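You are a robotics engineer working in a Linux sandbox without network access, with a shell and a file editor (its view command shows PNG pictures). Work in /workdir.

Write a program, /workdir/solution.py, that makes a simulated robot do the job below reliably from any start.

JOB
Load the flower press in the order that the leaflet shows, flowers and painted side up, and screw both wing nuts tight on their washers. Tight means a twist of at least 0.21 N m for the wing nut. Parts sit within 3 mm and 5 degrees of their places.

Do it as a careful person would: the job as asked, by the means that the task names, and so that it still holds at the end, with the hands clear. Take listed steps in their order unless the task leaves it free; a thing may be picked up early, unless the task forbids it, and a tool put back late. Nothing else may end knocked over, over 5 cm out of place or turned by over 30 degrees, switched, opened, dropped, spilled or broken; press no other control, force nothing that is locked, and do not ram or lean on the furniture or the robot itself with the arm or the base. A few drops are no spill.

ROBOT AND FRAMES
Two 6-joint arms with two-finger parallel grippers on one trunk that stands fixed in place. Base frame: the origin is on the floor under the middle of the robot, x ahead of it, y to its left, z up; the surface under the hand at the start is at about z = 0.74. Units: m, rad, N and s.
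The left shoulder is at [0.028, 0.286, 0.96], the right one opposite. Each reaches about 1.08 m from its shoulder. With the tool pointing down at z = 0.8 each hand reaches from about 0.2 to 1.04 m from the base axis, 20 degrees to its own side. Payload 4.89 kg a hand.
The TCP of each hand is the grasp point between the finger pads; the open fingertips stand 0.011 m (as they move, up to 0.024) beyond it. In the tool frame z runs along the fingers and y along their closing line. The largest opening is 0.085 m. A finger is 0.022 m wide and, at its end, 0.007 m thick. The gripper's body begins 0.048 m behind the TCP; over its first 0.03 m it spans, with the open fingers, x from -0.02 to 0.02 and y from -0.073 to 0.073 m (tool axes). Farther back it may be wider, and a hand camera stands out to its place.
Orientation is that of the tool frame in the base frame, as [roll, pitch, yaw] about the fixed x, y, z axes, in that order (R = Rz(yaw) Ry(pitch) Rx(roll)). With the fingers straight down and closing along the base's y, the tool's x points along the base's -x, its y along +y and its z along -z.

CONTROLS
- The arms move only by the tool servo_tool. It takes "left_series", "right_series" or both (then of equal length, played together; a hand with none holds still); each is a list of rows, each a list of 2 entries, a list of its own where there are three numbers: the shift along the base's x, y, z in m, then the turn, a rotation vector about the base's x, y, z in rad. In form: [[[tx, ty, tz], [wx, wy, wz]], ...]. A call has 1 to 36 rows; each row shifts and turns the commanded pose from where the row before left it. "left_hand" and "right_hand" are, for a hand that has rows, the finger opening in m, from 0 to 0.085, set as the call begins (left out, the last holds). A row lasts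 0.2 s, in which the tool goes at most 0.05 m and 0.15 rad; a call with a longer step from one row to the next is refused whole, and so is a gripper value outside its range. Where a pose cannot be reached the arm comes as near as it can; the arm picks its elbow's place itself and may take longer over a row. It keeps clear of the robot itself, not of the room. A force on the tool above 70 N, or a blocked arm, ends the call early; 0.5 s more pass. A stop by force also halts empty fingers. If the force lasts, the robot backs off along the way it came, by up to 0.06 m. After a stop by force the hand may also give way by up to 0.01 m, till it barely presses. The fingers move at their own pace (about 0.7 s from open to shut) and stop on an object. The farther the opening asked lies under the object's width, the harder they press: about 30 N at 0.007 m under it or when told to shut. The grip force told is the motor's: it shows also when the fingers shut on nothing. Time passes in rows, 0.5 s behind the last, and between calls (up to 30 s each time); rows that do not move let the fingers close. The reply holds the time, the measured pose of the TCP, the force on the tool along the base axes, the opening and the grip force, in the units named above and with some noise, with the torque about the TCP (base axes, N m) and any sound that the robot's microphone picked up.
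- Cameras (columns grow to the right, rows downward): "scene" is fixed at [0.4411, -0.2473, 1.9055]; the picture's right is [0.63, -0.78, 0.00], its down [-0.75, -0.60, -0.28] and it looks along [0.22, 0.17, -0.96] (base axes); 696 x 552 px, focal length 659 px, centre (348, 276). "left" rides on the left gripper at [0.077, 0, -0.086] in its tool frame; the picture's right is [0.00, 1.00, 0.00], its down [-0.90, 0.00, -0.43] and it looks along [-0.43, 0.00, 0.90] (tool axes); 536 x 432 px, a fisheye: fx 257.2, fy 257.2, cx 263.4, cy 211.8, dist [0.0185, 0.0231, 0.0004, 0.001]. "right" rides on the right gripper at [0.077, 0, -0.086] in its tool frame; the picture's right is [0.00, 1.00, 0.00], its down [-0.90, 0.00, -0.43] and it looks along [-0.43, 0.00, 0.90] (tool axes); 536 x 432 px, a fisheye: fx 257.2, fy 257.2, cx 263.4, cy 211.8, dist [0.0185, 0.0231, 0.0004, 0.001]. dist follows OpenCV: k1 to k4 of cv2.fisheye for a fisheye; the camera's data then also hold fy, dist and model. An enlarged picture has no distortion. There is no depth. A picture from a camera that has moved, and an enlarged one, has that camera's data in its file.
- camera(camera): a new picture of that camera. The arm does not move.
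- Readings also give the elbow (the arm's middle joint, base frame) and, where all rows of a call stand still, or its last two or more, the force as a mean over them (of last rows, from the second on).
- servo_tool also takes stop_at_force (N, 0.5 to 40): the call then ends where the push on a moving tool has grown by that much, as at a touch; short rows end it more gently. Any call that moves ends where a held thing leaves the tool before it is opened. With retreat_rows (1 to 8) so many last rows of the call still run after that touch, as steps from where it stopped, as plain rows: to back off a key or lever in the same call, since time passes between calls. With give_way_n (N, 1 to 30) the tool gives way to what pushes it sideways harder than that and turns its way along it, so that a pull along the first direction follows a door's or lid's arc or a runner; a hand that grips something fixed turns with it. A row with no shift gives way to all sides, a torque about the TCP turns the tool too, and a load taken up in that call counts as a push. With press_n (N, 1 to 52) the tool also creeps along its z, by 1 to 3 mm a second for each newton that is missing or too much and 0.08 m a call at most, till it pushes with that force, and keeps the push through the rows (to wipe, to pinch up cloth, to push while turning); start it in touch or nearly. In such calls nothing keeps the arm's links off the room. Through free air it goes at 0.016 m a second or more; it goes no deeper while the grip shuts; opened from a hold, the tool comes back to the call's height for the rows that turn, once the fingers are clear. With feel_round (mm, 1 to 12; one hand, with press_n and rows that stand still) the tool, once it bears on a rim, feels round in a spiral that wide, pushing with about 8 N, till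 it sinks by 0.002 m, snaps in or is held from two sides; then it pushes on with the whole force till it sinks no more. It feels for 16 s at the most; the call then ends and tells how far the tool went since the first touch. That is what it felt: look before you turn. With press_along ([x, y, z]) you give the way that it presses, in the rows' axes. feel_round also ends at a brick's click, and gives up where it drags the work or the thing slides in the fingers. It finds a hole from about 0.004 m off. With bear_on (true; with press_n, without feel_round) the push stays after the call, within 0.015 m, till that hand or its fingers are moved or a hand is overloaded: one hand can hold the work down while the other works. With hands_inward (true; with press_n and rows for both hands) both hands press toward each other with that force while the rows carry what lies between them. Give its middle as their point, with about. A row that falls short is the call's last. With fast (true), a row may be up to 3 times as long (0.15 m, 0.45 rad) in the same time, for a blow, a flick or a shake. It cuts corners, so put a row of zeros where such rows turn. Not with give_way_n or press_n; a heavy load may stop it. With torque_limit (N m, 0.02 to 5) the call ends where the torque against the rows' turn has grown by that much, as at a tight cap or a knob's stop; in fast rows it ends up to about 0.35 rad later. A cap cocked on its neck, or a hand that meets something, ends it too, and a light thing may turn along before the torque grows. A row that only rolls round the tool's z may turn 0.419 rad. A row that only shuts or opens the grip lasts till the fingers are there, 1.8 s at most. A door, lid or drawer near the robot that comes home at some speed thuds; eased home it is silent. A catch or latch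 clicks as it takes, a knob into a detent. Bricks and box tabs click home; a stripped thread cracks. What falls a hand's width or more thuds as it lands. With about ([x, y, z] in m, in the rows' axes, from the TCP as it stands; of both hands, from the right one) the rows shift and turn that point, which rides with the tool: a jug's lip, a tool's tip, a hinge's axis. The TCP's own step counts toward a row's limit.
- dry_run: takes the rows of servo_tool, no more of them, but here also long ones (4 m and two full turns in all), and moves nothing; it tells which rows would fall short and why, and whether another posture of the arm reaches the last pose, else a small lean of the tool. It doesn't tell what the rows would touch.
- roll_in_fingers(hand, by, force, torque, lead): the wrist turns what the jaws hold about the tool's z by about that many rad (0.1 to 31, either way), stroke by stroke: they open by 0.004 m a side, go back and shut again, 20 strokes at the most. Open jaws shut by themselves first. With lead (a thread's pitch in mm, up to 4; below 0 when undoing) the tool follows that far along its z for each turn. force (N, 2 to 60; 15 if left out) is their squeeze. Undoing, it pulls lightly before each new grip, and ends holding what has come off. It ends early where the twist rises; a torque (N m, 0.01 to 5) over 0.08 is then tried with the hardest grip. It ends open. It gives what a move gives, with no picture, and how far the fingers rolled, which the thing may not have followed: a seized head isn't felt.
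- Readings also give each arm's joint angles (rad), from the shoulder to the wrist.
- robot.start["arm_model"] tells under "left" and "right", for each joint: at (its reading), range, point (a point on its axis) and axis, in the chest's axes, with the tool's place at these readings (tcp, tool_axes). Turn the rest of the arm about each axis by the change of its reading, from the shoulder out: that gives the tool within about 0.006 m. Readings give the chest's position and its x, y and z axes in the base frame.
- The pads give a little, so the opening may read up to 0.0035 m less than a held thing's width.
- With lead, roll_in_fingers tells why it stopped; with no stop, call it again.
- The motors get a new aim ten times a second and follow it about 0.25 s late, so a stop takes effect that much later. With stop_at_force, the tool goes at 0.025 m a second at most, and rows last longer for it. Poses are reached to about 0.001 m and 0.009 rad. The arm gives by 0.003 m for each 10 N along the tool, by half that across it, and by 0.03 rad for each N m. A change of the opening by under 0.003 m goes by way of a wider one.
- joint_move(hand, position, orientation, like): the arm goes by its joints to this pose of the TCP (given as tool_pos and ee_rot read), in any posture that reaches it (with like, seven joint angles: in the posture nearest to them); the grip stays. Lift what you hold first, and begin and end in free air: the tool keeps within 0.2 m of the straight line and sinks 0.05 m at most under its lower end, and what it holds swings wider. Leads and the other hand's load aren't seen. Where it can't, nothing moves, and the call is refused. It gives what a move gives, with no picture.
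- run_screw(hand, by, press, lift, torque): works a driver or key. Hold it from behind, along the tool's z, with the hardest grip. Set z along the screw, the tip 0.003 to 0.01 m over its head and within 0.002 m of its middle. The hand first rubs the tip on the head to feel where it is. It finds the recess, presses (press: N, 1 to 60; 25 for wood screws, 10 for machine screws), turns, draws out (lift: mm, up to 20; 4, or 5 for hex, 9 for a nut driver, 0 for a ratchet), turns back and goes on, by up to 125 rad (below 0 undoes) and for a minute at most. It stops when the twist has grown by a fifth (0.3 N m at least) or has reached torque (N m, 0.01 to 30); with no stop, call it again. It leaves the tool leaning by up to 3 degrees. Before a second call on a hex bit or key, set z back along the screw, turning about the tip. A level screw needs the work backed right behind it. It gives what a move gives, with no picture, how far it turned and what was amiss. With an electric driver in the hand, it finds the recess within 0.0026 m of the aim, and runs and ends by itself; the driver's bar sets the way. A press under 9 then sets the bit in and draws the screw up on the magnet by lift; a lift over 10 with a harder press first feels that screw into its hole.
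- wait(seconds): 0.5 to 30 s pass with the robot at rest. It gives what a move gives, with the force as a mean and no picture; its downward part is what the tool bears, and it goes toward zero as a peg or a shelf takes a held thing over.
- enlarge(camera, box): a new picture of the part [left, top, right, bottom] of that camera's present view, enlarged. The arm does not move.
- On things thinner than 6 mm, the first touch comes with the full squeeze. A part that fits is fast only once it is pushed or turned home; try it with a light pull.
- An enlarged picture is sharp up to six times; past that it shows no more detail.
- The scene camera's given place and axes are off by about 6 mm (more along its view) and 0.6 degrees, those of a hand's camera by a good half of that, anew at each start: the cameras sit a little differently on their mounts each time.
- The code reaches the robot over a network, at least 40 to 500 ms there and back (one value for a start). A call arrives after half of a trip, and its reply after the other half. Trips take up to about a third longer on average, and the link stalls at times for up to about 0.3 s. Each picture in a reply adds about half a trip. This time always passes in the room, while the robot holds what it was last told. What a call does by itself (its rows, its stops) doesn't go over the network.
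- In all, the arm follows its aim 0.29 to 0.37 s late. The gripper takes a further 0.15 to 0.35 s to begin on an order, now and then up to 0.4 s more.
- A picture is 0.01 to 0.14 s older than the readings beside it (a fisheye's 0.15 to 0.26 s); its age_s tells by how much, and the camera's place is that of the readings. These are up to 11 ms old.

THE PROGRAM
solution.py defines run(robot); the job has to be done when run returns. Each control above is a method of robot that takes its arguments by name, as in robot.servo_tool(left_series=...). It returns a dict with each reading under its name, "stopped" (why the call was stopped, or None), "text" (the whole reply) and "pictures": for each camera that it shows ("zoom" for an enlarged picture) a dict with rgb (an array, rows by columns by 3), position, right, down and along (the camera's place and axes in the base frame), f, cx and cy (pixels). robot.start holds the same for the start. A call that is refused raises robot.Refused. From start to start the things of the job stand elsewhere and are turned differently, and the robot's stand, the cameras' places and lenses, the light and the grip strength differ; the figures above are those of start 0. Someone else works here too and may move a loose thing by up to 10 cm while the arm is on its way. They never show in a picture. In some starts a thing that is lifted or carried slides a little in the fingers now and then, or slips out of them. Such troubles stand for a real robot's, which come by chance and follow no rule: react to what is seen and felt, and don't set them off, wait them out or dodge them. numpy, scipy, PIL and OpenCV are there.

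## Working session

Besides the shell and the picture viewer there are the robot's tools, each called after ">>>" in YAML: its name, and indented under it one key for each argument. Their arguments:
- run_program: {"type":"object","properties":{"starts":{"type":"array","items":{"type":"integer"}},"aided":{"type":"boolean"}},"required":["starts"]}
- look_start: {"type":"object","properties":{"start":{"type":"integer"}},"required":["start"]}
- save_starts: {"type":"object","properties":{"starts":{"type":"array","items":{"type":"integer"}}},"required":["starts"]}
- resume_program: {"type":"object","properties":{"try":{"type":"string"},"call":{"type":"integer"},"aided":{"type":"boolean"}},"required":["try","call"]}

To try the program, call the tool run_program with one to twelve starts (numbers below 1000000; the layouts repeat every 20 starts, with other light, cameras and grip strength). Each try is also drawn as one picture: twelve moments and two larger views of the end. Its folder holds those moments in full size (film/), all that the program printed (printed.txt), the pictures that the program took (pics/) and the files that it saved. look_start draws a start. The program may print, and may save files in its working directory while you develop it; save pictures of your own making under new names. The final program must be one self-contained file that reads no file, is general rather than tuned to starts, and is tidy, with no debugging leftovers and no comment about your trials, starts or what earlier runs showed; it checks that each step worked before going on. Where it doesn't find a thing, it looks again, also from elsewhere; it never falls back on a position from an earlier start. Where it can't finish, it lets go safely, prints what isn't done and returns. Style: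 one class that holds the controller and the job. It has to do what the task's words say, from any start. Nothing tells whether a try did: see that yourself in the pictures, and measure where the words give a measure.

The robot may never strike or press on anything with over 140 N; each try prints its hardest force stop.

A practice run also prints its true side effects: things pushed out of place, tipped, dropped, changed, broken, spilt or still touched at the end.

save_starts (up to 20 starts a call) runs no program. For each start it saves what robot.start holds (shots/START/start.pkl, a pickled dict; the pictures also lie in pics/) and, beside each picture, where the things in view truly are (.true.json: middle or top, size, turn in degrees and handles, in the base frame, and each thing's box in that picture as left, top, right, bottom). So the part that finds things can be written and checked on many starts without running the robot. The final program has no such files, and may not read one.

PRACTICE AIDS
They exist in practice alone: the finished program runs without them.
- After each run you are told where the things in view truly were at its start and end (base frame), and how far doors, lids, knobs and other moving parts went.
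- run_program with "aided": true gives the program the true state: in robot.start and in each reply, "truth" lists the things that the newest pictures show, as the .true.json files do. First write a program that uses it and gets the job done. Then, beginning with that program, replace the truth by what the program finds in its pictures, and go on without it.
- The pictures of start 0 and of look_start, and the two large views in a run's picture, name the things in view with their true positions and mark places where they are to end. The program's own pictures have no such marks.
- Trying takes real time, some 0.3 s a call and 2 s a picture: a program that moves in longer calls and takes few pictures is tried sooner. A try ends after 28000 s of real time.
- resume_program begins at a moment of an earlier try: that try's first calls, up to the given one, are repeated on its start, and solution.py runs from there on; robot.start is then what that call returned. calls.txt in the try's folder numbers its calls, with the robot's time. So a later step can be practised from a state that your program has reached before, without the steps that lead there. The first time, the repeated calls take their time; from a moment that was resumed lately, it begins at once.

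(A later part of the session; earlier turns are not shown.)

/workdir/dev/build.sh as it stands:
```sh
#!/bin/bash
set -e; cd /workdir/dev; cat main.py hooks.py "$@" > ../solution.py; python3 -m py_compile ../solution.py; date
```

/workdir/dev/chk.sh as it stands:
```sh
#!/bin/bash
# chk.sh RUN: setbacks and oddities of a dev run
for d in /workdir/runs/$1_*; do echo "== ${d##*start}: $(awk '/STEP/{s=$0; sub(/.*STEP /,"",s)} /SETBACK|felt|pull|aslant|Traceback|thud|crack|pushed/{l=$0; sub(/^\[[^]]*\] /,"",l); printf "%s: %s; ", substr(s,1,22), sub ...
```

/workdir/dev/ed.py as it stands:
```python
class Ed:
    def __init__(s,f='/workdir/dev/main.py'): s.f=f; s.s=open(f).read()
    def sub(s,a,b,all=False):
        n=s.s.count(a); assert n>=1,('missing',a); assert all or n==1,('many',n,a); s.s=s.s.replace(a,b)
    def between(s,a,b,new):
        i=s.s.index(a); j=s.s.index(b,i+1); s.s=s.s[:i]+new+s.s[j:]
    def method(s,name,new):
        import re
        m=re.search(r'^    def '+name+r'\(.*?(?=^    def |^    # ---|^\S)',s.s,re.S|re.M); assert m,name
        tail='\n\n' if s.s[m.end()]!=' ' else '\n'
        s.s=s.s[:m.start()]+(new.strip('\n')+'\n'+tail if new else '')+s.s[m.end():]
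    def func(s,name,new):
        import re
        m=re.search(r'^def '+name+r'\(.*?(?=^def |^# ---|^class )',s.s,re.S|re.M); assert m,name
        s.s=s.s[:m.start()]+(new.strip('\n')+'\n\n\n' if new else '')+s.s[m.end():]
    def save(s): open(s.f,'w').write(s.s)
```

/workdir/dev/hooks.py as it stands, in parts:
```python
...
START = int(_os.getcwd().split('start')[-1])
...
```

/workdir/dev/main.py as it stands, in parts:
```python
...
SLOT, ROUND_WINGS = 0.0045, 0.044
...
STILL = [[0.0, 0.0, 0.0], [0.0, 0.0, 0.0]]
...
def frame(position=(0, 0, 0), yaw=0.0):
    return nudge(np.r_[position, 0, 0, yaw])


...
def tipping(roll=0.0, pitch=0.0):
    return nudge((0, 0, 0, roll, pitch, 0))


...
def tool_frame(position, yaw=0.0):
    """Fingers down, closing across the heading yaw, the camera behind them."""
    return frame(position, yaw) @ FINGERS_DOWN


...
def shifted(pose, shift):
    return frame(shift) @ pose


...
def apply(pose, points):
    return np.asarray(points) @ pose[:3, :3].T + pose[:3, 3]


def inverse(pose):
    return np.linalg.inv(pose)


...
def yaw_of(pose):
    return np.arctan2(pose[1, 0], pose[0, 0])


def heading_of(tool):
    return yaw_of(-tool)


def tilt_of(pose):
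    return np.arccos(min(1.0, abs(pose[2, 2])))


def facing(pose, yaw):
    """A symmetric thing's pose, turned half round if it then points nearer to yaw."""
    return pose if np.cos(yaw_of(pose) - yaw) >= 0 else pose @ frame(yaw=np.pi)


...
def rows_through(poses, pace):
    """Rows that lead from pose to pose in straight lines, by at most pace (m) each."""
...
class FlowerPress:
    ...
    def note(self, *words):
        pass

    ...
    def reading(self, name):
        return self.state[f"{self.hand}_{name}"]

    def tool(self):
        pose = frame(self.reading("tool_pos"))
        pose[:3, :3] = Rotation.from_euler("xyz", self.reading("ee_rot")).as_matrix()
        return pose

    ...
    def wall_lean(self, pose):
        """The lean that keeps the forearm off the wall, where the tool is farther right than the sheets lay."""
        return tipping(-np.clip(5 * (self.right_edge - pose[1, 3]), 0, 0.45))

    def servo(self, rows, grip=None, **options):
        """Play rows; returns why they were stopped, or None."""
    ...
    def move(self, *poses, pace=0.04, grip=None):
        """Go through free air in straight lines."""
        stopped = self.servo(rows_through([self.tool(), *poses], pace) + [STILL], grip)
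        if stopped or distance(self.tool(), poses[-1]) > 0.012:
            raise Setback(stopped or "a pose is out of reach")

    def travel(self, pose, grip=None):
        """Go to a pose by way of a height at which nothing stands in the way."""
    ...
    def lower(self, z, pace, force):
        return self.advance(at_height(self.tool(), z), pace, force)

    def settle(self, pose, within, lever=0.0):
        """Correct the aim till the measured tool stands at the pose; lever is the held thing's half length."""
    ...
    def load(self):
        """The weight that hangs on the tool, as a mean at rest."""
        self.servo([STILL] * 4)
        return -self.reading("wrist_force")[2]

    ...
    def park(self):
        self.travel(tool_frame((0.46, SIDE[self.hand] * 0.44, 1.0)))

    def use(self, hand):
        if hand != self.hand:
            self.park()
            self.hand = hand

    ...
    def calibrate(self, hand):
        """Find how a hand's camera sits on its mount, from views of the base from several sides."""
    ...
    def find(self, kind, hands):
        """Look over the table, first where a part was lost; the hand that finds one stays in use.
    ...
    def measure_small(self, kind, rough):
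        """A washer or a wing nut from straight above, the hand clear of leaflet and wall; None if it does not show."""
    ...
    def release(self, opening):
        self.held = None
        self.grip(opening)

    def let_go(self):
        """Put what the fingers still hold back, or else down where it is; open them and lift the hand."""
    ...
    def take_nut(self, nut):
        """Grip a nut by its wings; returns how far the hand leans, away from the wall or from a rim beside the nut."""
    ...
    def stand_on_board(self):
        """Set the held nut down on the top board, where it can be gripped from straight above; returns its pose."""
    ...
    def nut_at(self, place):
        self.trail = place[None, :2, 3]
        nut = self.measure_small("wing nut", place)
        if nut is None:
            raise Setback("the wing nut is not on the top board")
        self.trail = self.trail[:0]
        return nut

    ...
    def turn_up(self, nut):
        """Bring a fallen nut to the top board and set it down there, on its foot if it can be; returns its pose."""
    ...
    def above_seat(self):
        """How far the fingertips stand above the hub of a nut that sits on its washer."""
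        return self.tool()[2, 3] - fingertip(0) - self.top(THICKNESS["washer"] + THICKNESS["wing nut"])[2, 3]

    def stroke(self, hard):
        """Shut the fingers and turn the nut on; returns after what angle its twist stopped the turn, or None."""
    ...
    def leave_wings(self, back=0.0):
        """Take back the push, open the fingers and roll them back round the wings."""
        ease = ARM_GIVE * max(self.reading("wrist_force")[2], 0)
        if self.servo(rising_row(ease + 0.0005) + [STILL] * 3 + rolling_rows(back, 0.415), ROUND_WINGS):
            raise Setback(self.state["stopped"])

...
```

```bash
cd /workdir/runs; cat 040_start194/log.txt | cut -c1-330 | grep -v "joint\|elbow\|chest\|^left" | head -40; echo; grep -B4 -A4 "TEXT.*its limit" 041_start271/log.txt | cut -c1-400; ../dev/chk.sh 041 | cut -c1-260
```

```text
[0 903s v0] t: 902.6
right_tool_pos: [0.7014, -0.1321, 0.8237]
right_ee_rot: [-3.138, 0.005, -2.377]
right_wrist_force: [-1.6, -0.3, 6.5]
right_mean force: [-1.51, -0.47, 5.26]
right_wrist_torque: [-0.03, 0.03, -0.03]
right_width: 0.0038
right_grasp_force: 5.3
[0 903s v0] right 0.004799979288062528
[1 913s v0] stopped: stopped in row 16 (right hand): the torque grew by the amount asked; the commanded pose is [0.7024, -0.132, 0.8194]
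[1 913s v0] t: 912.6
right_tool_pos: [0.7024, -0.132, 0.8194]
right_ee_rot: [-3.14, 0.008, -3.028]
right_wrist_force: [-0.3, 0.9, 2.7]
right_wrist_torque: [-0.04, -0.03, 0.15]
right_width: 0.0061
right_grasp_force: 8.0
stopped in row 16 (right hand): the torque grew by the amount asked; the commanded pose is now the measured one
[1 913s v0] 0.0004999792880625575

[392 757s v111] stopped: stopped in row 12 (right hand): the torque grew by the amount asked; the commanded pose is [0.4421, -0.1861, 0.8239]
[392 757s v111] stroke False 0.005 [0.4421, -0.1861, 0.8239] 1.53 -1.3 0.004 [0.6, -0.6, 2.8] [0.03, -0.02, -0.05]
[393 758s v111] settled 0 [  0.   -0.2   0.6   1.7   1.2 -10.5]
[394 762s v111] seat 0.0042 0.0049 [-1.3, -0.5, 5.2]
[395 769s v111] TEXT stopped in row 10 (right hand): the force on the tool passed its limit at 70 N (the readings are from after the stop); the commanded pose is now the measured one
[395 769s v111] stopped: stopped in row 10 (right hand): the force on the tool passed its limit at 70 N (the readin [0.4419, -0.1858, 0.8193]
[395 769s v111] stroke True 0.0004 [0.4419, -0.1858, 0.8193] -1.24 -1.27 0.0056 [-2.2, -1.7, 3.4] [-0.05, 0.04, -0.03]
[397 772s v111] settled 1 [-0.1 -0.2  0.4  6.  -3.4 -3.7]
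[398 774s v111] seat 0.0012 0.0057 [-1.2, -0.5, 4.4]
== 264: 
== 265: 
== 266: setting on wing nut 1: SETBACK the part has slipped out of the fingers; 
== 267: washer 2: felt: short -0.0017 [-0.3 -0.5] [0.6, 0.2, 0.6]; setting on wing nut 1: felt: short 0.0004 [-0.5 -0.1] [1.0, 0.6, 0.2]; setting on wing nut 2: SETBACK the part has slipped out of the fingers; 
== 268: setting on wing nut 1: felt: short -0.0 [1.7 4.6] [-3.1, -2.4, 2.5]; setting on wing nut 1: pull 0.3 [-0.3, 0.5, -2.5] True; setting on wing nut 2: felt: short -0.0005 [-0.8  0.5] [0.0, 0.4, 0.5]; 
== 269: layer 5 (flower blotte: SETBACK the part has slipped out of the fingers; layer 5 (flower blotte: pushed -1 -0.0001 [0.0275 0.0007 0.0004] [-1.0, ; layer 5 (flower blotte: pushed -1 -0.0011 [ 0.0297 -0.0006  0.0006] [-0.; layer 5 (flower blotte: SETBACK
== 270: setting on wing nut 1: SETBACK the part has slipped out of the fingers; setting on wing nut 1: SETBACK stopped in row 12 (right hand): the arm ; setting on wing nut 1: SETBACK stopped in row 12 (right hand): the arm ; setting on wing nut 1: SETBACK sto
== 271: 
== 272: washer 1: felt: short 0.0001 [-0.1 -0.2] [-0.1, 0.5, 1.2]; 
== 273: 
== 274: 
== 275: 
```

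```bash
cd /workdir/runs; awk '/STEP setting on wing nut 1/{p=1} p' 041_start270/log.txt | grep -v "settled\|\] base \[\|\] bolt \[" | sed 's/the commanded pose is now the.*\[/[/' | cut -c1-190 | head -40; grep -h "\] seat" 041_*/log.txt | awk '{print $NF}' | tr -d ']' | sort -n | tr '\n' ' '
```

```text
[278 499s v89] STEP setting on wing nut 1
[280 504s v90] wing nut [([0.609, -0.547, 0.753], 0.0, 1.07), ([0.469, -0.016, 0.753], 0.0, 0.71)]
[282 508s v91] wing nut [([0.609, -0.553, 0.753], 0.0, 1.58)]
[283 508s v92] small wing nut [ 0.6087 -0.5531  0.7487] 1.415 support 0.94
[289 519s v95] wing nut [([0.609, -0.553, 0.753], 0.0, 1.62)]
[290 519s v96] small wing nut [ 0.6088 -0.553   0.7489] 1.415 support 0.92
[295 534s v96] take depth -0.0025 along 0 lean 0.45 of -0.0028
[296 536s v96] grip 0.0001 36.3 [0.6, 0.5, -0.1] [-0.19  0.   26.63]
[296 536s v96] SETBACK the part has slipped out of the fingers
[301 543s v98] small wing nut [ 0.5757 -0.1199  0.797 ] 0.052 support 0.2
[303 548s v99] wing nut [([0.647, -0.629, 0.753], 0.0, 1.27), ([0.633, -0.301, 0.753], 0.0, 0.6)]
[305 552s v100] wing nut [([0.648, -0.632, 0.753], 0.0, 1.59)]
[306 552s v101] small wing nut [ 0.6476 -0.6317  0.7485] 1.246 support 0.95
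[312 564s v104] wing nut [([0.648, -0.632, 0.753], 0.0, 1.65)]
[313 564s v105] small wing nut [ 0.6475 -0.6316  0.7489] 1.246 support 0.98
[315 570s v105] stopped: stopped in row 12 (right hand): the arm was blocked (forearm on something outside); the co [0.6535, -0.5832, 0.8442]
[315 570s v105] SETBACK stopped in row 12 (right hand): the arm was blocked (forearm on something outside); the commanded pose is now the measured one
[320 577s v107] small wing nut [ 0.5751 -0.1193  0.7877] 0.053 support 0.25
[322 580s v108] wing nut [([0.647, -0.621, 0.753], 0.0, 1.08), ([0.468, -0.015, 0.753], 0.0, 0.71)]
[324 585s v109] wing nut [([0.648, -0.632, 0.753], 0.0, 1.56)]
[325 585s v110] small wing nut [ 0.6475 -0.6316  0.7484] 1.238 support 0.92
[331 596s v113] wing nut [([0.648, -0.631, 0.753], 0.0, 1.64)]
[332 596s v114] small wing nut [ 0.6475 -0.6314  0.7483] 1.246 support 0.95
[334 603s v114] stopped: stopped in row 12 (right hand): the arm was blocked (forearm on something outside); the co [0.6529, -0.5841, 0.8411]
[334 603s v114] SETBACK stopped in row 12 (right hand): the arm was blocked (forearm on something outside); the commanded pose is now the measured one
[339 609s v116] small wing nut [ 0.5751 -0.1191  0.7869] -0.0 support 0.25
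[341 613s v117] wing nut [([0.647, -0.617, 0.753], 0.0, 1.1), ([0.461, -0.022, 0.753], 0.0, 0.69), ([0.474, -0.002, 0.753], 0.0, 0.58)]
[343 618s v118] wing nut [([0.648, -0.631, 0.753], 0.0, 1.58)]
[346 622s v119] wing nut [([0.648, -0.632, 0.753], 0.0, 1.64)]
[347 622s v120] small wing nut [ 0.6477 -0.6317  0.7488] 1.246 support 0.98
[353 633s v123] wing nut [([0.648, -0.632, 0.753], 0.0, 1.66)]
[354 633s v124] small wing nut [ 0.6474 -0.6314  0.749 ] 1.246 support 0.98
[356 640s v124] stopped: stopped in row 12 (right hand): the arm was blocked (forearm on something outside); the co [0.6535, -0.5836, 0.8425]
[356 640s v124] SETBACK stopped in row 12 (right hand): the arm was blocked (forearm on something outside); the commanded pose is now the measured one
[361 646s v126] small wing nut [ 0.5752 -0.1193  0.7865] 0.052 support 0.26
[363 650s v127] wing nut [([0.647, -0.617, 0.753], 0.0, 1.08), ([0.469, -0.016, 0.753], 0.0, 0.69)]
[365 654s v128] wing nut [([0.648, -0.631, 0.753], 0.0, 1.57)]
[368 658s v129] wing nut [([0.648, -0.632, 0.753], 0.0, 1.63)]
[369 658s v130] small wing nut [ 0.6477 -0.6316  0.7487] 1.246 support 0.98
[375 669s v133] wing nut [([0.648, -0.632, 0.753], 0.0, 1.66)]
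0.9 2.9 3.1 3.3 3.7 3.8 4.2 4.2 4.4 4.4 4.5 4.8 4.8 4.9 4.9 4.9 5.1 5.1 5.1 5.2 5.2 5.3 5.4 5.5 5.5 5.5 5.5 5.6 5.6 5.6 5.6 5.6 5.7 5.7 5.7 5.8 5.8 5.9 5.9 5.9 6.0 6.0 6.0 6.1 6.1 6.2 6.2 6.2 6.2 6.2 6.3 6.3 6.3 6.4 6.4 6.4 6.4 6.5 6.5 6.5 6.5 6.5 6.5 6.7 6.7 6.7 6.7 6.8 6.8 6.8 6.8 6.8 6.9 7.0 7.1 7.2 7.2 7.3 7.4 7.4 7.4 7.6 7.6 7.6 7.6 7.7 7.8 7.8 8.0 8.2 8.6 
```

```bash
cd /workdir/dev && cat > e30.py <<'E'
from ed import Ed
e=Ed()
e.sub('''            self.servo([STILL] * 4, SLOT, press_n=6)
''','''            self.servo([STILL] * 4, PAST_BOLT, press_n=6)
''')
e.sub('''# between which the wrist strokes, and the openings at which the fingers drive the wings and pass round them.
''','''# between which the wrist strokes, and the openings that drive the wings, clear the bolt and pass round the wings.
''')
e.sub('SLOT, ROUND_WINGS = 0.0045, 0.044','SLOT, PAST_BOLT, ROUND_WINGS = 0.0045, 0.0075, 0.044')
e.save()
E
python3 e30.py; cat > x18.py <<'E'
RESUME = {194: ('039_start194', '471')}
def script(d):
    t = d.tool(); h = heading_of(t)
    for off in (0, 0.001, -0.001, 0.0016, -0.0016):
        d.leave_wings()
        d.settle(tool_frame(t[:3, 3] + (0, 0, 0.0015), h) @ frame((0, off, 0)), 0.0004)
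        d.servo([STILL] * 4, PAST_BOLT, press_n=6)
        d.note('SEAT', off, round(d.above_seat(), 4), d.reading('width'), d.reading('wrist_force'), np.round((inverse(t) @ d.tool())[:2, 3], 4))
    for _ in range(2):
        d.leave_wings()
        d.settle(tool_frame(t[:3, 3] + (0, 0, 0.0015), heading_of(d.tool()) + max(d.reading('width') * 0, 0)), 0.0007)
        d.note('turned', d.stroke(True))
E
./build.sh x18.py; python3 - <<'E'
import pickle,numpy as np
st=pickle.load(open('/workdir/shots/0/start.pkl','rb')); m=st['arm_model']['right']
print({k:np.round(v,3).tolist() for k,v in m.items()})
T=pickle.load(open('/workdir/dev/truth20.pkl','rb'))
for i in range(20):
    re=min(t['centre'][1] for t in T[i] if 'blotter' in t['name'] and 'tray' not in t['name'])
    print(i,re,[(t['centre'][:2],round(re-t['centre'][1],3)) for t in T[i] if 'nut' in t['name'] and re-t['centre'][1]>-0.1])
E
```

```text
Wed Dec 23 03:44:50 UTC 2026Traceback (most recent call last):
  File "<stdin>", line 3, in <module>
    return _wrapfunc(a, 'round', decimals=decimals, out=out)
    return _wrapit(obj, method, *args, **kwds)
    result = getattr(arr, method)(*args, **kwds)
numpy._core._exceptions._UFuncOutputCastingError: Cannot cast ufunc 'multiply' output from dtype('float64') to dtype('bool') with casting rule 'same_kind'
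```

>>> resume_program:
  try: "039_start194"
  call: 514
  aided: true

```text
start 194: the program ran to its end; ended at 950 s after 29 calls; force stops 0; side effects: press base is still touched; press nut b is still touched; picture: runs/042_start194/film.png
truly, at the start (base frame, m): flower press base middle [0.635, -0.116, 0.77], turned -11.0 degrees; corrugated spacer middle [0.705, 0.111, 0.764], turned 19.0 degrees; flower blotter middle [0.68, 0.185, 0.763], turned 19.0 degrees; pink blotter middle [0.712, -0.318, 0.763], turned -7.0 degrees; corrugated spacer middle [0.703, -0.396, 0.764], turned -7.0 degrees; flower blotter middle [0.685, -0.551, 0.763], turned -7.0 degrees; pink blotter middle [0.63, 0.333, 0.763], turned 19.0 degrees; corrugated spacer middle [0.655, 0.259, 0.764], turned 19.0 degrees; press top board middle [0.694, -0.473, 0.767], turned -7.0 degrees; washer middle [0.588, 0.09, 0.762], turned -71.0 degrees; washer middle [0.593, -0.321, 0.762], turned -97.0 degrees; wing nut middle [0.489, -0.09, 0.749], turned 40.0 degrees; wing nut middle [0.573, -0.211, 0.749], turned 41.0 degrees; spacer tray middle [0.677, -0.432, 0.753], turned -97.0 degrees; blotter tray middle [0.647, 0.215, 0.753], turned -71.0 degrees
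truly, at the end (base frame, m): flower press base middle [0.633, -0.118, 0.77], turned -12.0 degrees; corrugated spacer middle [0.633, -0.117, 0.767], turned -12.0 degrees; flower blotter middle [0.634, -0.117, 0.762], turned -12.0 degrees; pink blotter middle [0.633, -0.117, 0.772], turned -12.0 degrees; corrugated spacer middle [0.634, -0.118, 0.775], turned -13.0 degrees; flower blotter middle [0.634, -0.117, 0.77], turned -12.0 degrees; pink blotter middle [0.634, -0.117, 0.764], turned -12.0 degrees; corrugated spacer middle [0.634, -0.118, 0.759], turned -12.0 degrees; press top board middle [0.634, -0.117, 0.781], turned -12.0 degrees; washer middle [0.565, -0.104, 0.786], turned -67.0 degrees; washer middle [0.702, -0.132, 0.786], turned -106.0 degrees; wing nut middle [0.565, -0.103, 0.796], turned 8.0 degrees; wing nut middle [0.702, -0.132, 0.796], turned 19.0 degrees; flower press leaflet middle [0.972, -0.059, 0.873], turned -87.0 degrees; spacer tray middle [0.677, -0.432, 0.753], turned -97.0 degrees; blotter tray middle [0.647, 0.215, 0.753], turned -71.0 degrees
```

```bash
cd /workdir/runs; grep -v settled $(ls -d 042*)/log.txt | cut -c1-200
```

```text
[2 906s v0] SEAT 0 0.0006 0.008 [-1.7, -0.6, 6.5] [-0.0001 -0.0001]
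[7 913s v0] SEAT 0.001 0.0003 0.008 [-1.9, -0.1, 6.3] [0.0002 0.0007]
[14 921s v0] SEAT -0.001 0.0004 0.0073 [-1.8, -0.7, 5.5] [-0.0001 -0.0003]
[17 926s v0] SEAT 0.0016 0.0007 0.008 [1.5, -1.4, 1.1] [0.0003 0.0014]
[21 932s v0] SEAT -0.0016 0.0013 0.0083 [-2.2, 0.8, 0.3] [ 0.0001 -0.0018]
[24 938s v0] seat 0.0004 0.0063 [-1.6, -0.3, 6.8]
[25 943s v0] stopped: stopped in row 14 (right hand): the torque grew by the amount asked; the commanded pose is [0.7027, -0.132, 0.8192]
[25 943s v0] stroke True 0.0003 [0.7027, -0.132, 0.8192] 0.76 0.31 0.0057 [-0.9, -0.4, 2.7] [-0.01, -0.04, 0.06]
[25 943s v0] turned 0.45000000000000007
[28 948s v0] seat 0.0001 0.0085 [-3.3, 0.2, 8.8]
[29 950s v0] stopped: stopped in row 10 (right hand): the torque grew by the amount asked; the commanded pose is [0.7023, -0.1318, 0.8192]
[29 950s v0] stroke True 0.0003 [0.7023, -0.1318, 0.8192] 0.31 0.24 0.0058 [-0.8, -1.1, 1.3] [0.0, 0.02, -0.06]
[29 950s v0] turned 0.06799999999999953
```

View /workdir/runs/041_start270/film.png

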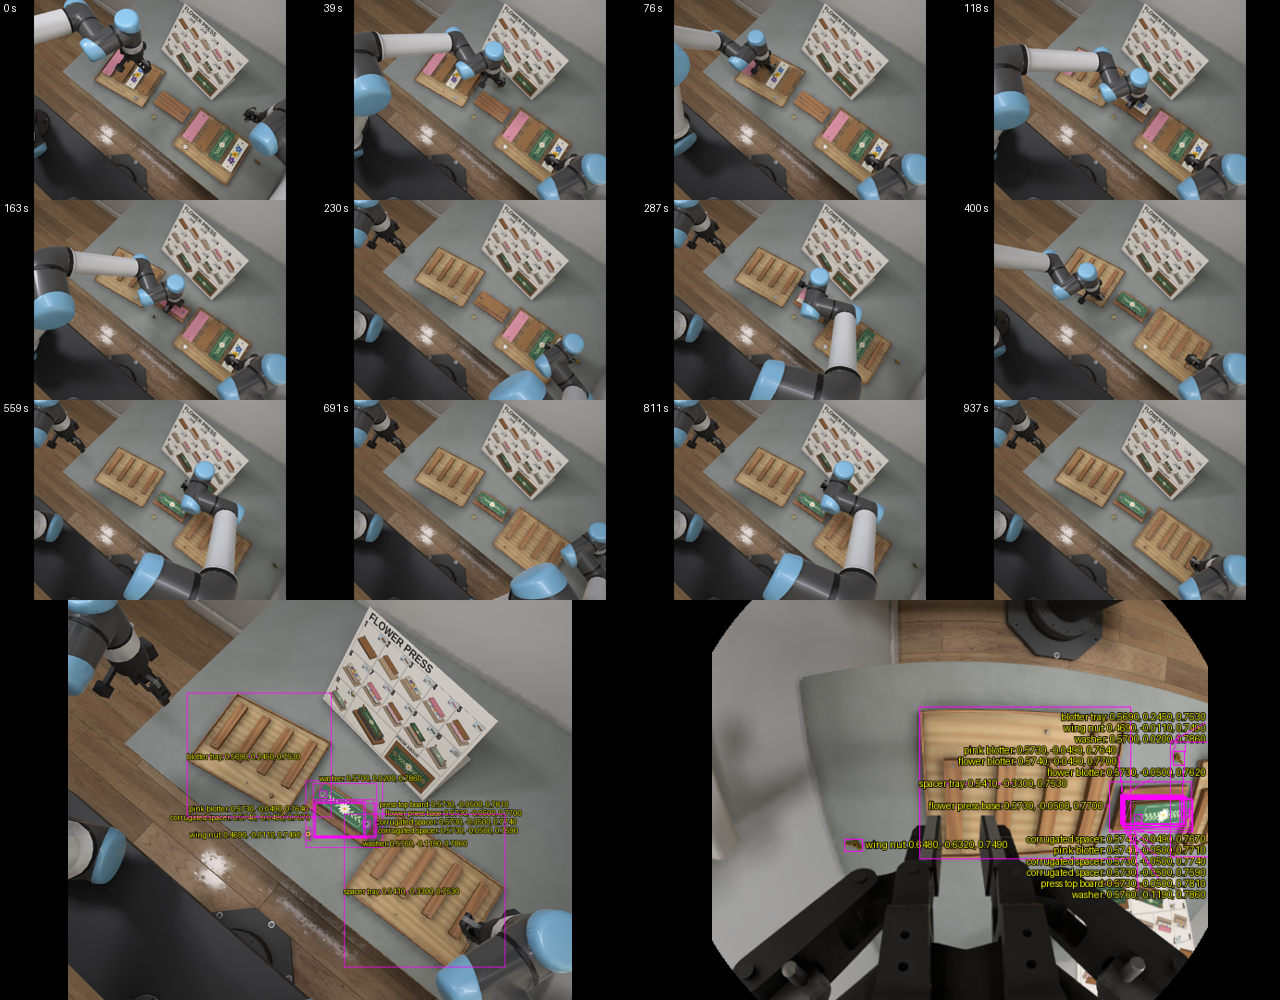

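```bash
cd /workdir/dev; python3 - <<'E'
import pickle,numpy as np
st=pickle.load(open('/workdir/shots/0/start.pkl','rb')); m=st['arm_model']['right']
print({k:v for k,v in m.items() if k in('at','range','point','tcp')})
T=pickle.load(open('/workdir/dev/truth20.pkl','rb'))
for i in range(20):
    re=min(t['centre'][1] for t in T[i] if 'blotter' in t['name'] and 'tray' not in t['name'])
    print(i,re,[(t['centre'][:2],round(re-t['centre'][1],3)) for t in T[i] if 'nut' in t['name'] and re-t['centre'][1]>-0.1])
E
cd ../runs; awk '/STEP layer 5/{p=1} /STEP layer 6/{p=0} p' 041_start269/log.txt | grep -v "settled\|\] base \[\|as was asked" | cut -c1-130 | grep -v "flower blotter \[(" | head -70
```

```text
{'at': [-0.05306, 0.0473, 0.0, 1.82719, 1.87448, 1.5708, -0.05306], 'range': [[-2.96706, 2.96706], [-1.65806, 1.95477], [0.0, 0.0], [0.03491, 2.86234], [-1.15192, 4.76475], [-2.96706, 2.96706], [-3.05433, 3.05433]], 'point': [[0.06, -0.42, 0.0], [0.0673, -0.2822, 0.0], [0.0673, -0.2822, 0.0], [0.0804, -0.4141, 0.4245], [0.454, -0.4339, 0.3073], [0.4607, -0.3071, 0.3073], [0.5606, -0.3124, 0.2074]], 'tcp': [0.5606, -0.3124, 0.0653]}
0 -0.451 [([0.768, -0.568], 0.117)]
1 -0.494 [([0.481, -0.444], -0.05)]
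2 -0.539 []
3 -0.474 []
4 -0.315 [([0.566, -0.269], -0.046)]
5 -0.475 []
6 -0.496 []
7 -0.455 []
8 -0.374 []
9 -0.491 []
10 -0.447 [([0.609, -0.553], 0.106)]
11 -0.573 []
12 -0.379 []
13 -0.491 []
14 -0.551 []
15 -0.425 [([0.774, -0.555], 0.13)]
16 -0.508 [([0.756, -0.62], 0.112)]
17 -0.394 []
18 -0.398 []
19 -0.379 []
[114 193s v36] STEP layer 5 (flower blotter)
[116 197s v37] flower blotter []
[121 206s v39] sheet [ 0.6521 -0.4907  0.7646] 0.221 tilt [-0.005 -0.007] support 0.97 colour 0.79
[126 216s v39] take depth 0.008 along 0 lean 0.11 of 0.0095
[127 218s v39] grip 0.0533 41.7 [0.3, -0.4, 0.4] [0.38 0.   7.78]
[128 222s v39] stopped: stopped in row 18 (right hand): the held thing left the tool; the commanded pose is now th [0.6284, -0.076
[128 222s v39] SETBACK the part has slipped out of the fingers
[132 228s v40] placed [ 0.6  0.4 -1.5  0.6  4.7 -2.7] support 0.78 colour 0.0 0.0
[134 232s v41] flower blotter []
[136 234s v42] flower blotter []
[139 240s v43] flower blotter []
[144 250s v45] flower blotter []
[146 253s v46] flower blotter []
[149 261s v47] flower blotter []
[152 267s v48] flower blotter []
[155 272s v49] flower blotter []
[160 281s v51] sheet [ 0.6338 -0.112   0.7539] 0.161 tilt [-0.001  0.443] support 0.94 colour 0.77
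[164 290s v51] take depth -0.0198 along 0 lean 0.11 of 0.0095
[169 299s v51] take depth -0.0195 along -0.04 lean 0.12 of 0.0095
[173 307s v51] take depth -0.0203 along 0.04 lean 0.11 of 0.0095
[178 316s v51] take depth -0.0196 along -0.07 lean 0.12 of 0.0095
[184 326s v51] take depth -0.0205 along 0.07 lean 0.11 of 0.0095
[190 338s v51] pushed -1 -0.0001 [0.0275 0.0007 0.0004] [-1.0, 0.3, 0.3]
[196 344s v53] sheet [ 0.6179 -0.1288  0.7503] 0.16 tilt [0.003 0.319] support 0.95 colour 0.79
[200 353s v53] take depth -0.0074 along 0 lean 0.13 of 0.0095
[205 362s v53] take depth -0.0082 along -0.04 lean 0.12 of 0.0095
[210 372s v53] take depth -0.0082 along 0.04 lean 0.15 of 0.0095
[216 383s v53] take depth -0.0091 along -0.07 lean 0.11 of 0.0095
[219 390s v53] take depth -0.0161 along 0.07 lean 0.16 of 0.0095
[224 401s v53] pushed -1 -0.0011 [ 0.0297 -0.0006  0.0006] [-0.1, -0.3, -0.3]
[230 407s v55] sheet [ 0.5919 -0.1347  0.7508] 0.191 tilt [0.   0.32] support 0.99 colour 0.8
[234 415s v55] take depth -0.0084 along 0 lean 0.11 of 0.0095
[239 425s v55] take depth -0.0084 along -0.04 lean 0.11 of 0.0095
[243 433s v55] take depth -0.0085 along 0.04 lean 0.11 of 0.0095
[249 444s v55] take depth 0.0013 along -0.07 lean 0.11 of 0.0095
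[254 455s v55] tipped: short 0.0058
[255 456s v55] grip 0.0497 2.0 [-2.3, 0.8, 5.5] [-52.29   0.    45.67]
[255 456s v55] SETBACK the part has slipped out of the fingers
[259 464s v56] placed [-0.7  0.3 -1.8  0.8 -2.1  1.1] support 0.78 colour 0.0 0.0
[263 470s v58] sheet [ 0.5925 -0.1357  0.7502] 0.203 tilt [0.009 0.313] support 0.83 colour 0.78
[267 479s v58] take depth -0.0026 along 0 lean 0.21 of 0.0095
[272 489s v58] take depth -0.0061 along -0.04 lean 0.16 of 0.0095
[277 498s v58] take depth 0.0003 along 0.04 lean 0.26 of 0.0095
[281 508s v58] tipped: short 0.0045
[282 509s v58] grip 0.0498 2.2 [-1.1, 2.4, 5.6] [46.88  0.    1.82]
[282 509s v58] SETBACK the part has slipped out of the fingers
[286 516s v59] placed [-0.6  0.3 -1.7  0.  -1.2  1.8] support 0.74 colour 0.0 0.0
[290 523s v61] sheet [ 0.5925 -0.1356  0.7507] 0.203 tilt [0.001 0.321] support 0.95 colour 0.8
[294 532s v61] take depth -0.0082 along 0 lean 0.12 of 0.0095
[299 541s v61] take depth -0.0082 along -0.04 lean 0.11 of 0.0095
[304 551s v61] take depth -0.0072 along 0.07 lean 0.13 of 0.0095
[309 562s v61] pushed -1 -0.0009 [ 0.0283 -0.0003  0.0013] [0.6, -0.2, -0.4]
[315 568s v63] sheet [ 0.5765 -0.1415  0.7422] 0.196 tilt [-0.005 -0.008] support 0.95 colour 0.7
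[317 574s v63] take depth -0.0146 along 0 lean 0.0 of 0.0095
[320 581s v63] take depth -0.0149 along 0.04 lean 0.0 of 0.0095
[325 592s v63] take depth 0.0019 along -0.07 lean 0.0 of 0.0095
[329 601s v63] tipped: short 0.0043
[330 603s v63] grip 0.054 27.3 [0.3, 0.8, 3.8] [-51.54   0.    48.2 ]
[332 606s v64] held [-49.75   0.18  49.28] [ -9. 469.   1.] support 0.84
[335 609s v65] held [-44.89   0.23  43.5 ] [  2. 486.   3.] support 0.47
[335 609s v65] in: short -0.0013
[336 612s v65] down [0.558, -0.0684, 0.8038] [0.2, 0.0, 0.6]
[340 619s v66] placed [-0.7  0.3  1.3  0.4 10.2 -0.7] support 0.84 colour 0.82 0.63
```

```bash
cd /workdir/dev && cat > e31.py <<'E'
from ed import Ed
e=Ed()
e.sub('tipping(-np.clip(5 * (self.right_edge - pose[1, 3]), 0, 0.45))','tipping(-np.interp(self.right_edge - pose[1, 3], [0, 0.09, 0.12, 0.23], [0, 0.45, 0.45, 0.9]))')
e.sub('''        nut = facing(nut, 0.9 * nut[1, 3])
''','''        nut = facing(nut, 0.7 if tilt_of(self.wall_lean(nut)) > 0.5 else 0.9 * nut[1, 3])
''')
e.save()
E
python3 e31.py; cat > x19.py <<'E'
# wall reach with an empty hand; steep nut grips on the open table
import random as _rd
_rng = _rd.Random(START)
def script(d):
    T = _pk.load(open('/workdir/dev/truth20.pkl', 'rb'))[START % 20]
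    d.right_edge = min(t['centre'][1] for t in T if 'blotter' in t['name'] and 'tray' not in t['name']); d.far_edge = 0.8
    nuts = sorted((t['centre'] for t in T if 'nut' in t['name']), key=lambda c: c[1])
    if START % 20 in (0, 10, 15, 16):
        d.use('right'); d.park()
        for x in (nuts[0][0] - 0.09, nuts[0][0] + 0.03):
            for lean in (0.45, 0.65, 0.85):
                for h in (0.0, 1.57):
                    for z in (0.83, 0.777):
                        def pose(dd): return frame((x, d.right_edge - dd, z)) @ tipping(-lean) @ frame(yaw=h) @ tool_frame((0, 0, 0.024))
                        try:
                            start = 0.07 + (lean - 0.45) * 0.2
                            d.travel(pose(start), 0.012)
                            d.servo(rows_through([d.tool(), pose(0.27)], 0.005), stop_at_force=5)
                            tip = apply(d.tool(), (0, 0, 0.024))
                            d.note('WALL x', round(x, 2), 'lean', lean, 'h', h, 'z', z, 'd', round(d.right_edge - tip[1], 3), (d.state['stopped'] or '')[30:75])
                            d.move(pose(start))
                        except Setback as s:
                            d.note('WALL x', round(x, 2), 'lean', lean, 'h', h, 'z', z, 'early', round(d.right_edge - apply(d.tool(), (0, 0, 0.024))[1], 3), str(s)[:80])
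                            with suppress(Setback): d.move(shifted(d.tool(), (0, 0.05, 0.02)))
        return
    d.calibrate('right')
    spot = nuts[0] if START % 20 != 14 else nuts[1]
    nut = d.measure_small('wing nut', frame((spot[0], spot[1], 0.753)))
    real = d.wall_lean
    for k in range(8):
        lean = (0.7, 0.85)[k % 2]; t0 = d.robot.t
        try:
            d.wall_lean = lambda pose: tipping(-lean)
            yaw = yaw_of(facing(nut, 0.7))
            try: d.take_nut(nut)
            finally: d.wall_lean = real
            staged = d.stand_on_board()
            d.note('RESULT lean', lean, 'yaw', round(yaw, 2), 'OK' if staged[2, 2] > 0 else 'FALLEN', np.round(apply(inverse(d.base), staged[:3, 3]), 3))
            nut = staged
        except Setback as s:
            d.note('RESULT lean', lean, 'yaw', round(yaw, 2), 'FAIL', s); d.let_go()
            nut = d.find('wing nut', ['right'])
        while nut[2, 2] < 0: nut = d.turn_up(nut)
        try:
            d.take_nut(nut)
            place = frame((spot[0], spot[1], 0.748), _rng.choice((-0.8, -0.4, 0, 0, 0.4, 0.8, 1.2, 1.57)))
            d.travel(shifted(place, (0, 0, 0.015)) @ inverse(d.held)); d.lower((place @ inverse(d.held))[2, 3] - 0.005, 0.003, 2); d.release(0.02)
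            nut = d.nut_at(place)
        except Setback as s:
            d.note('harness', s); d.let_go(); nut = d.find('wing nut', ['right'])
E
./build.sh x19.py
```

```text
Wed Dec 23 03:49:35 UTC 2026
```

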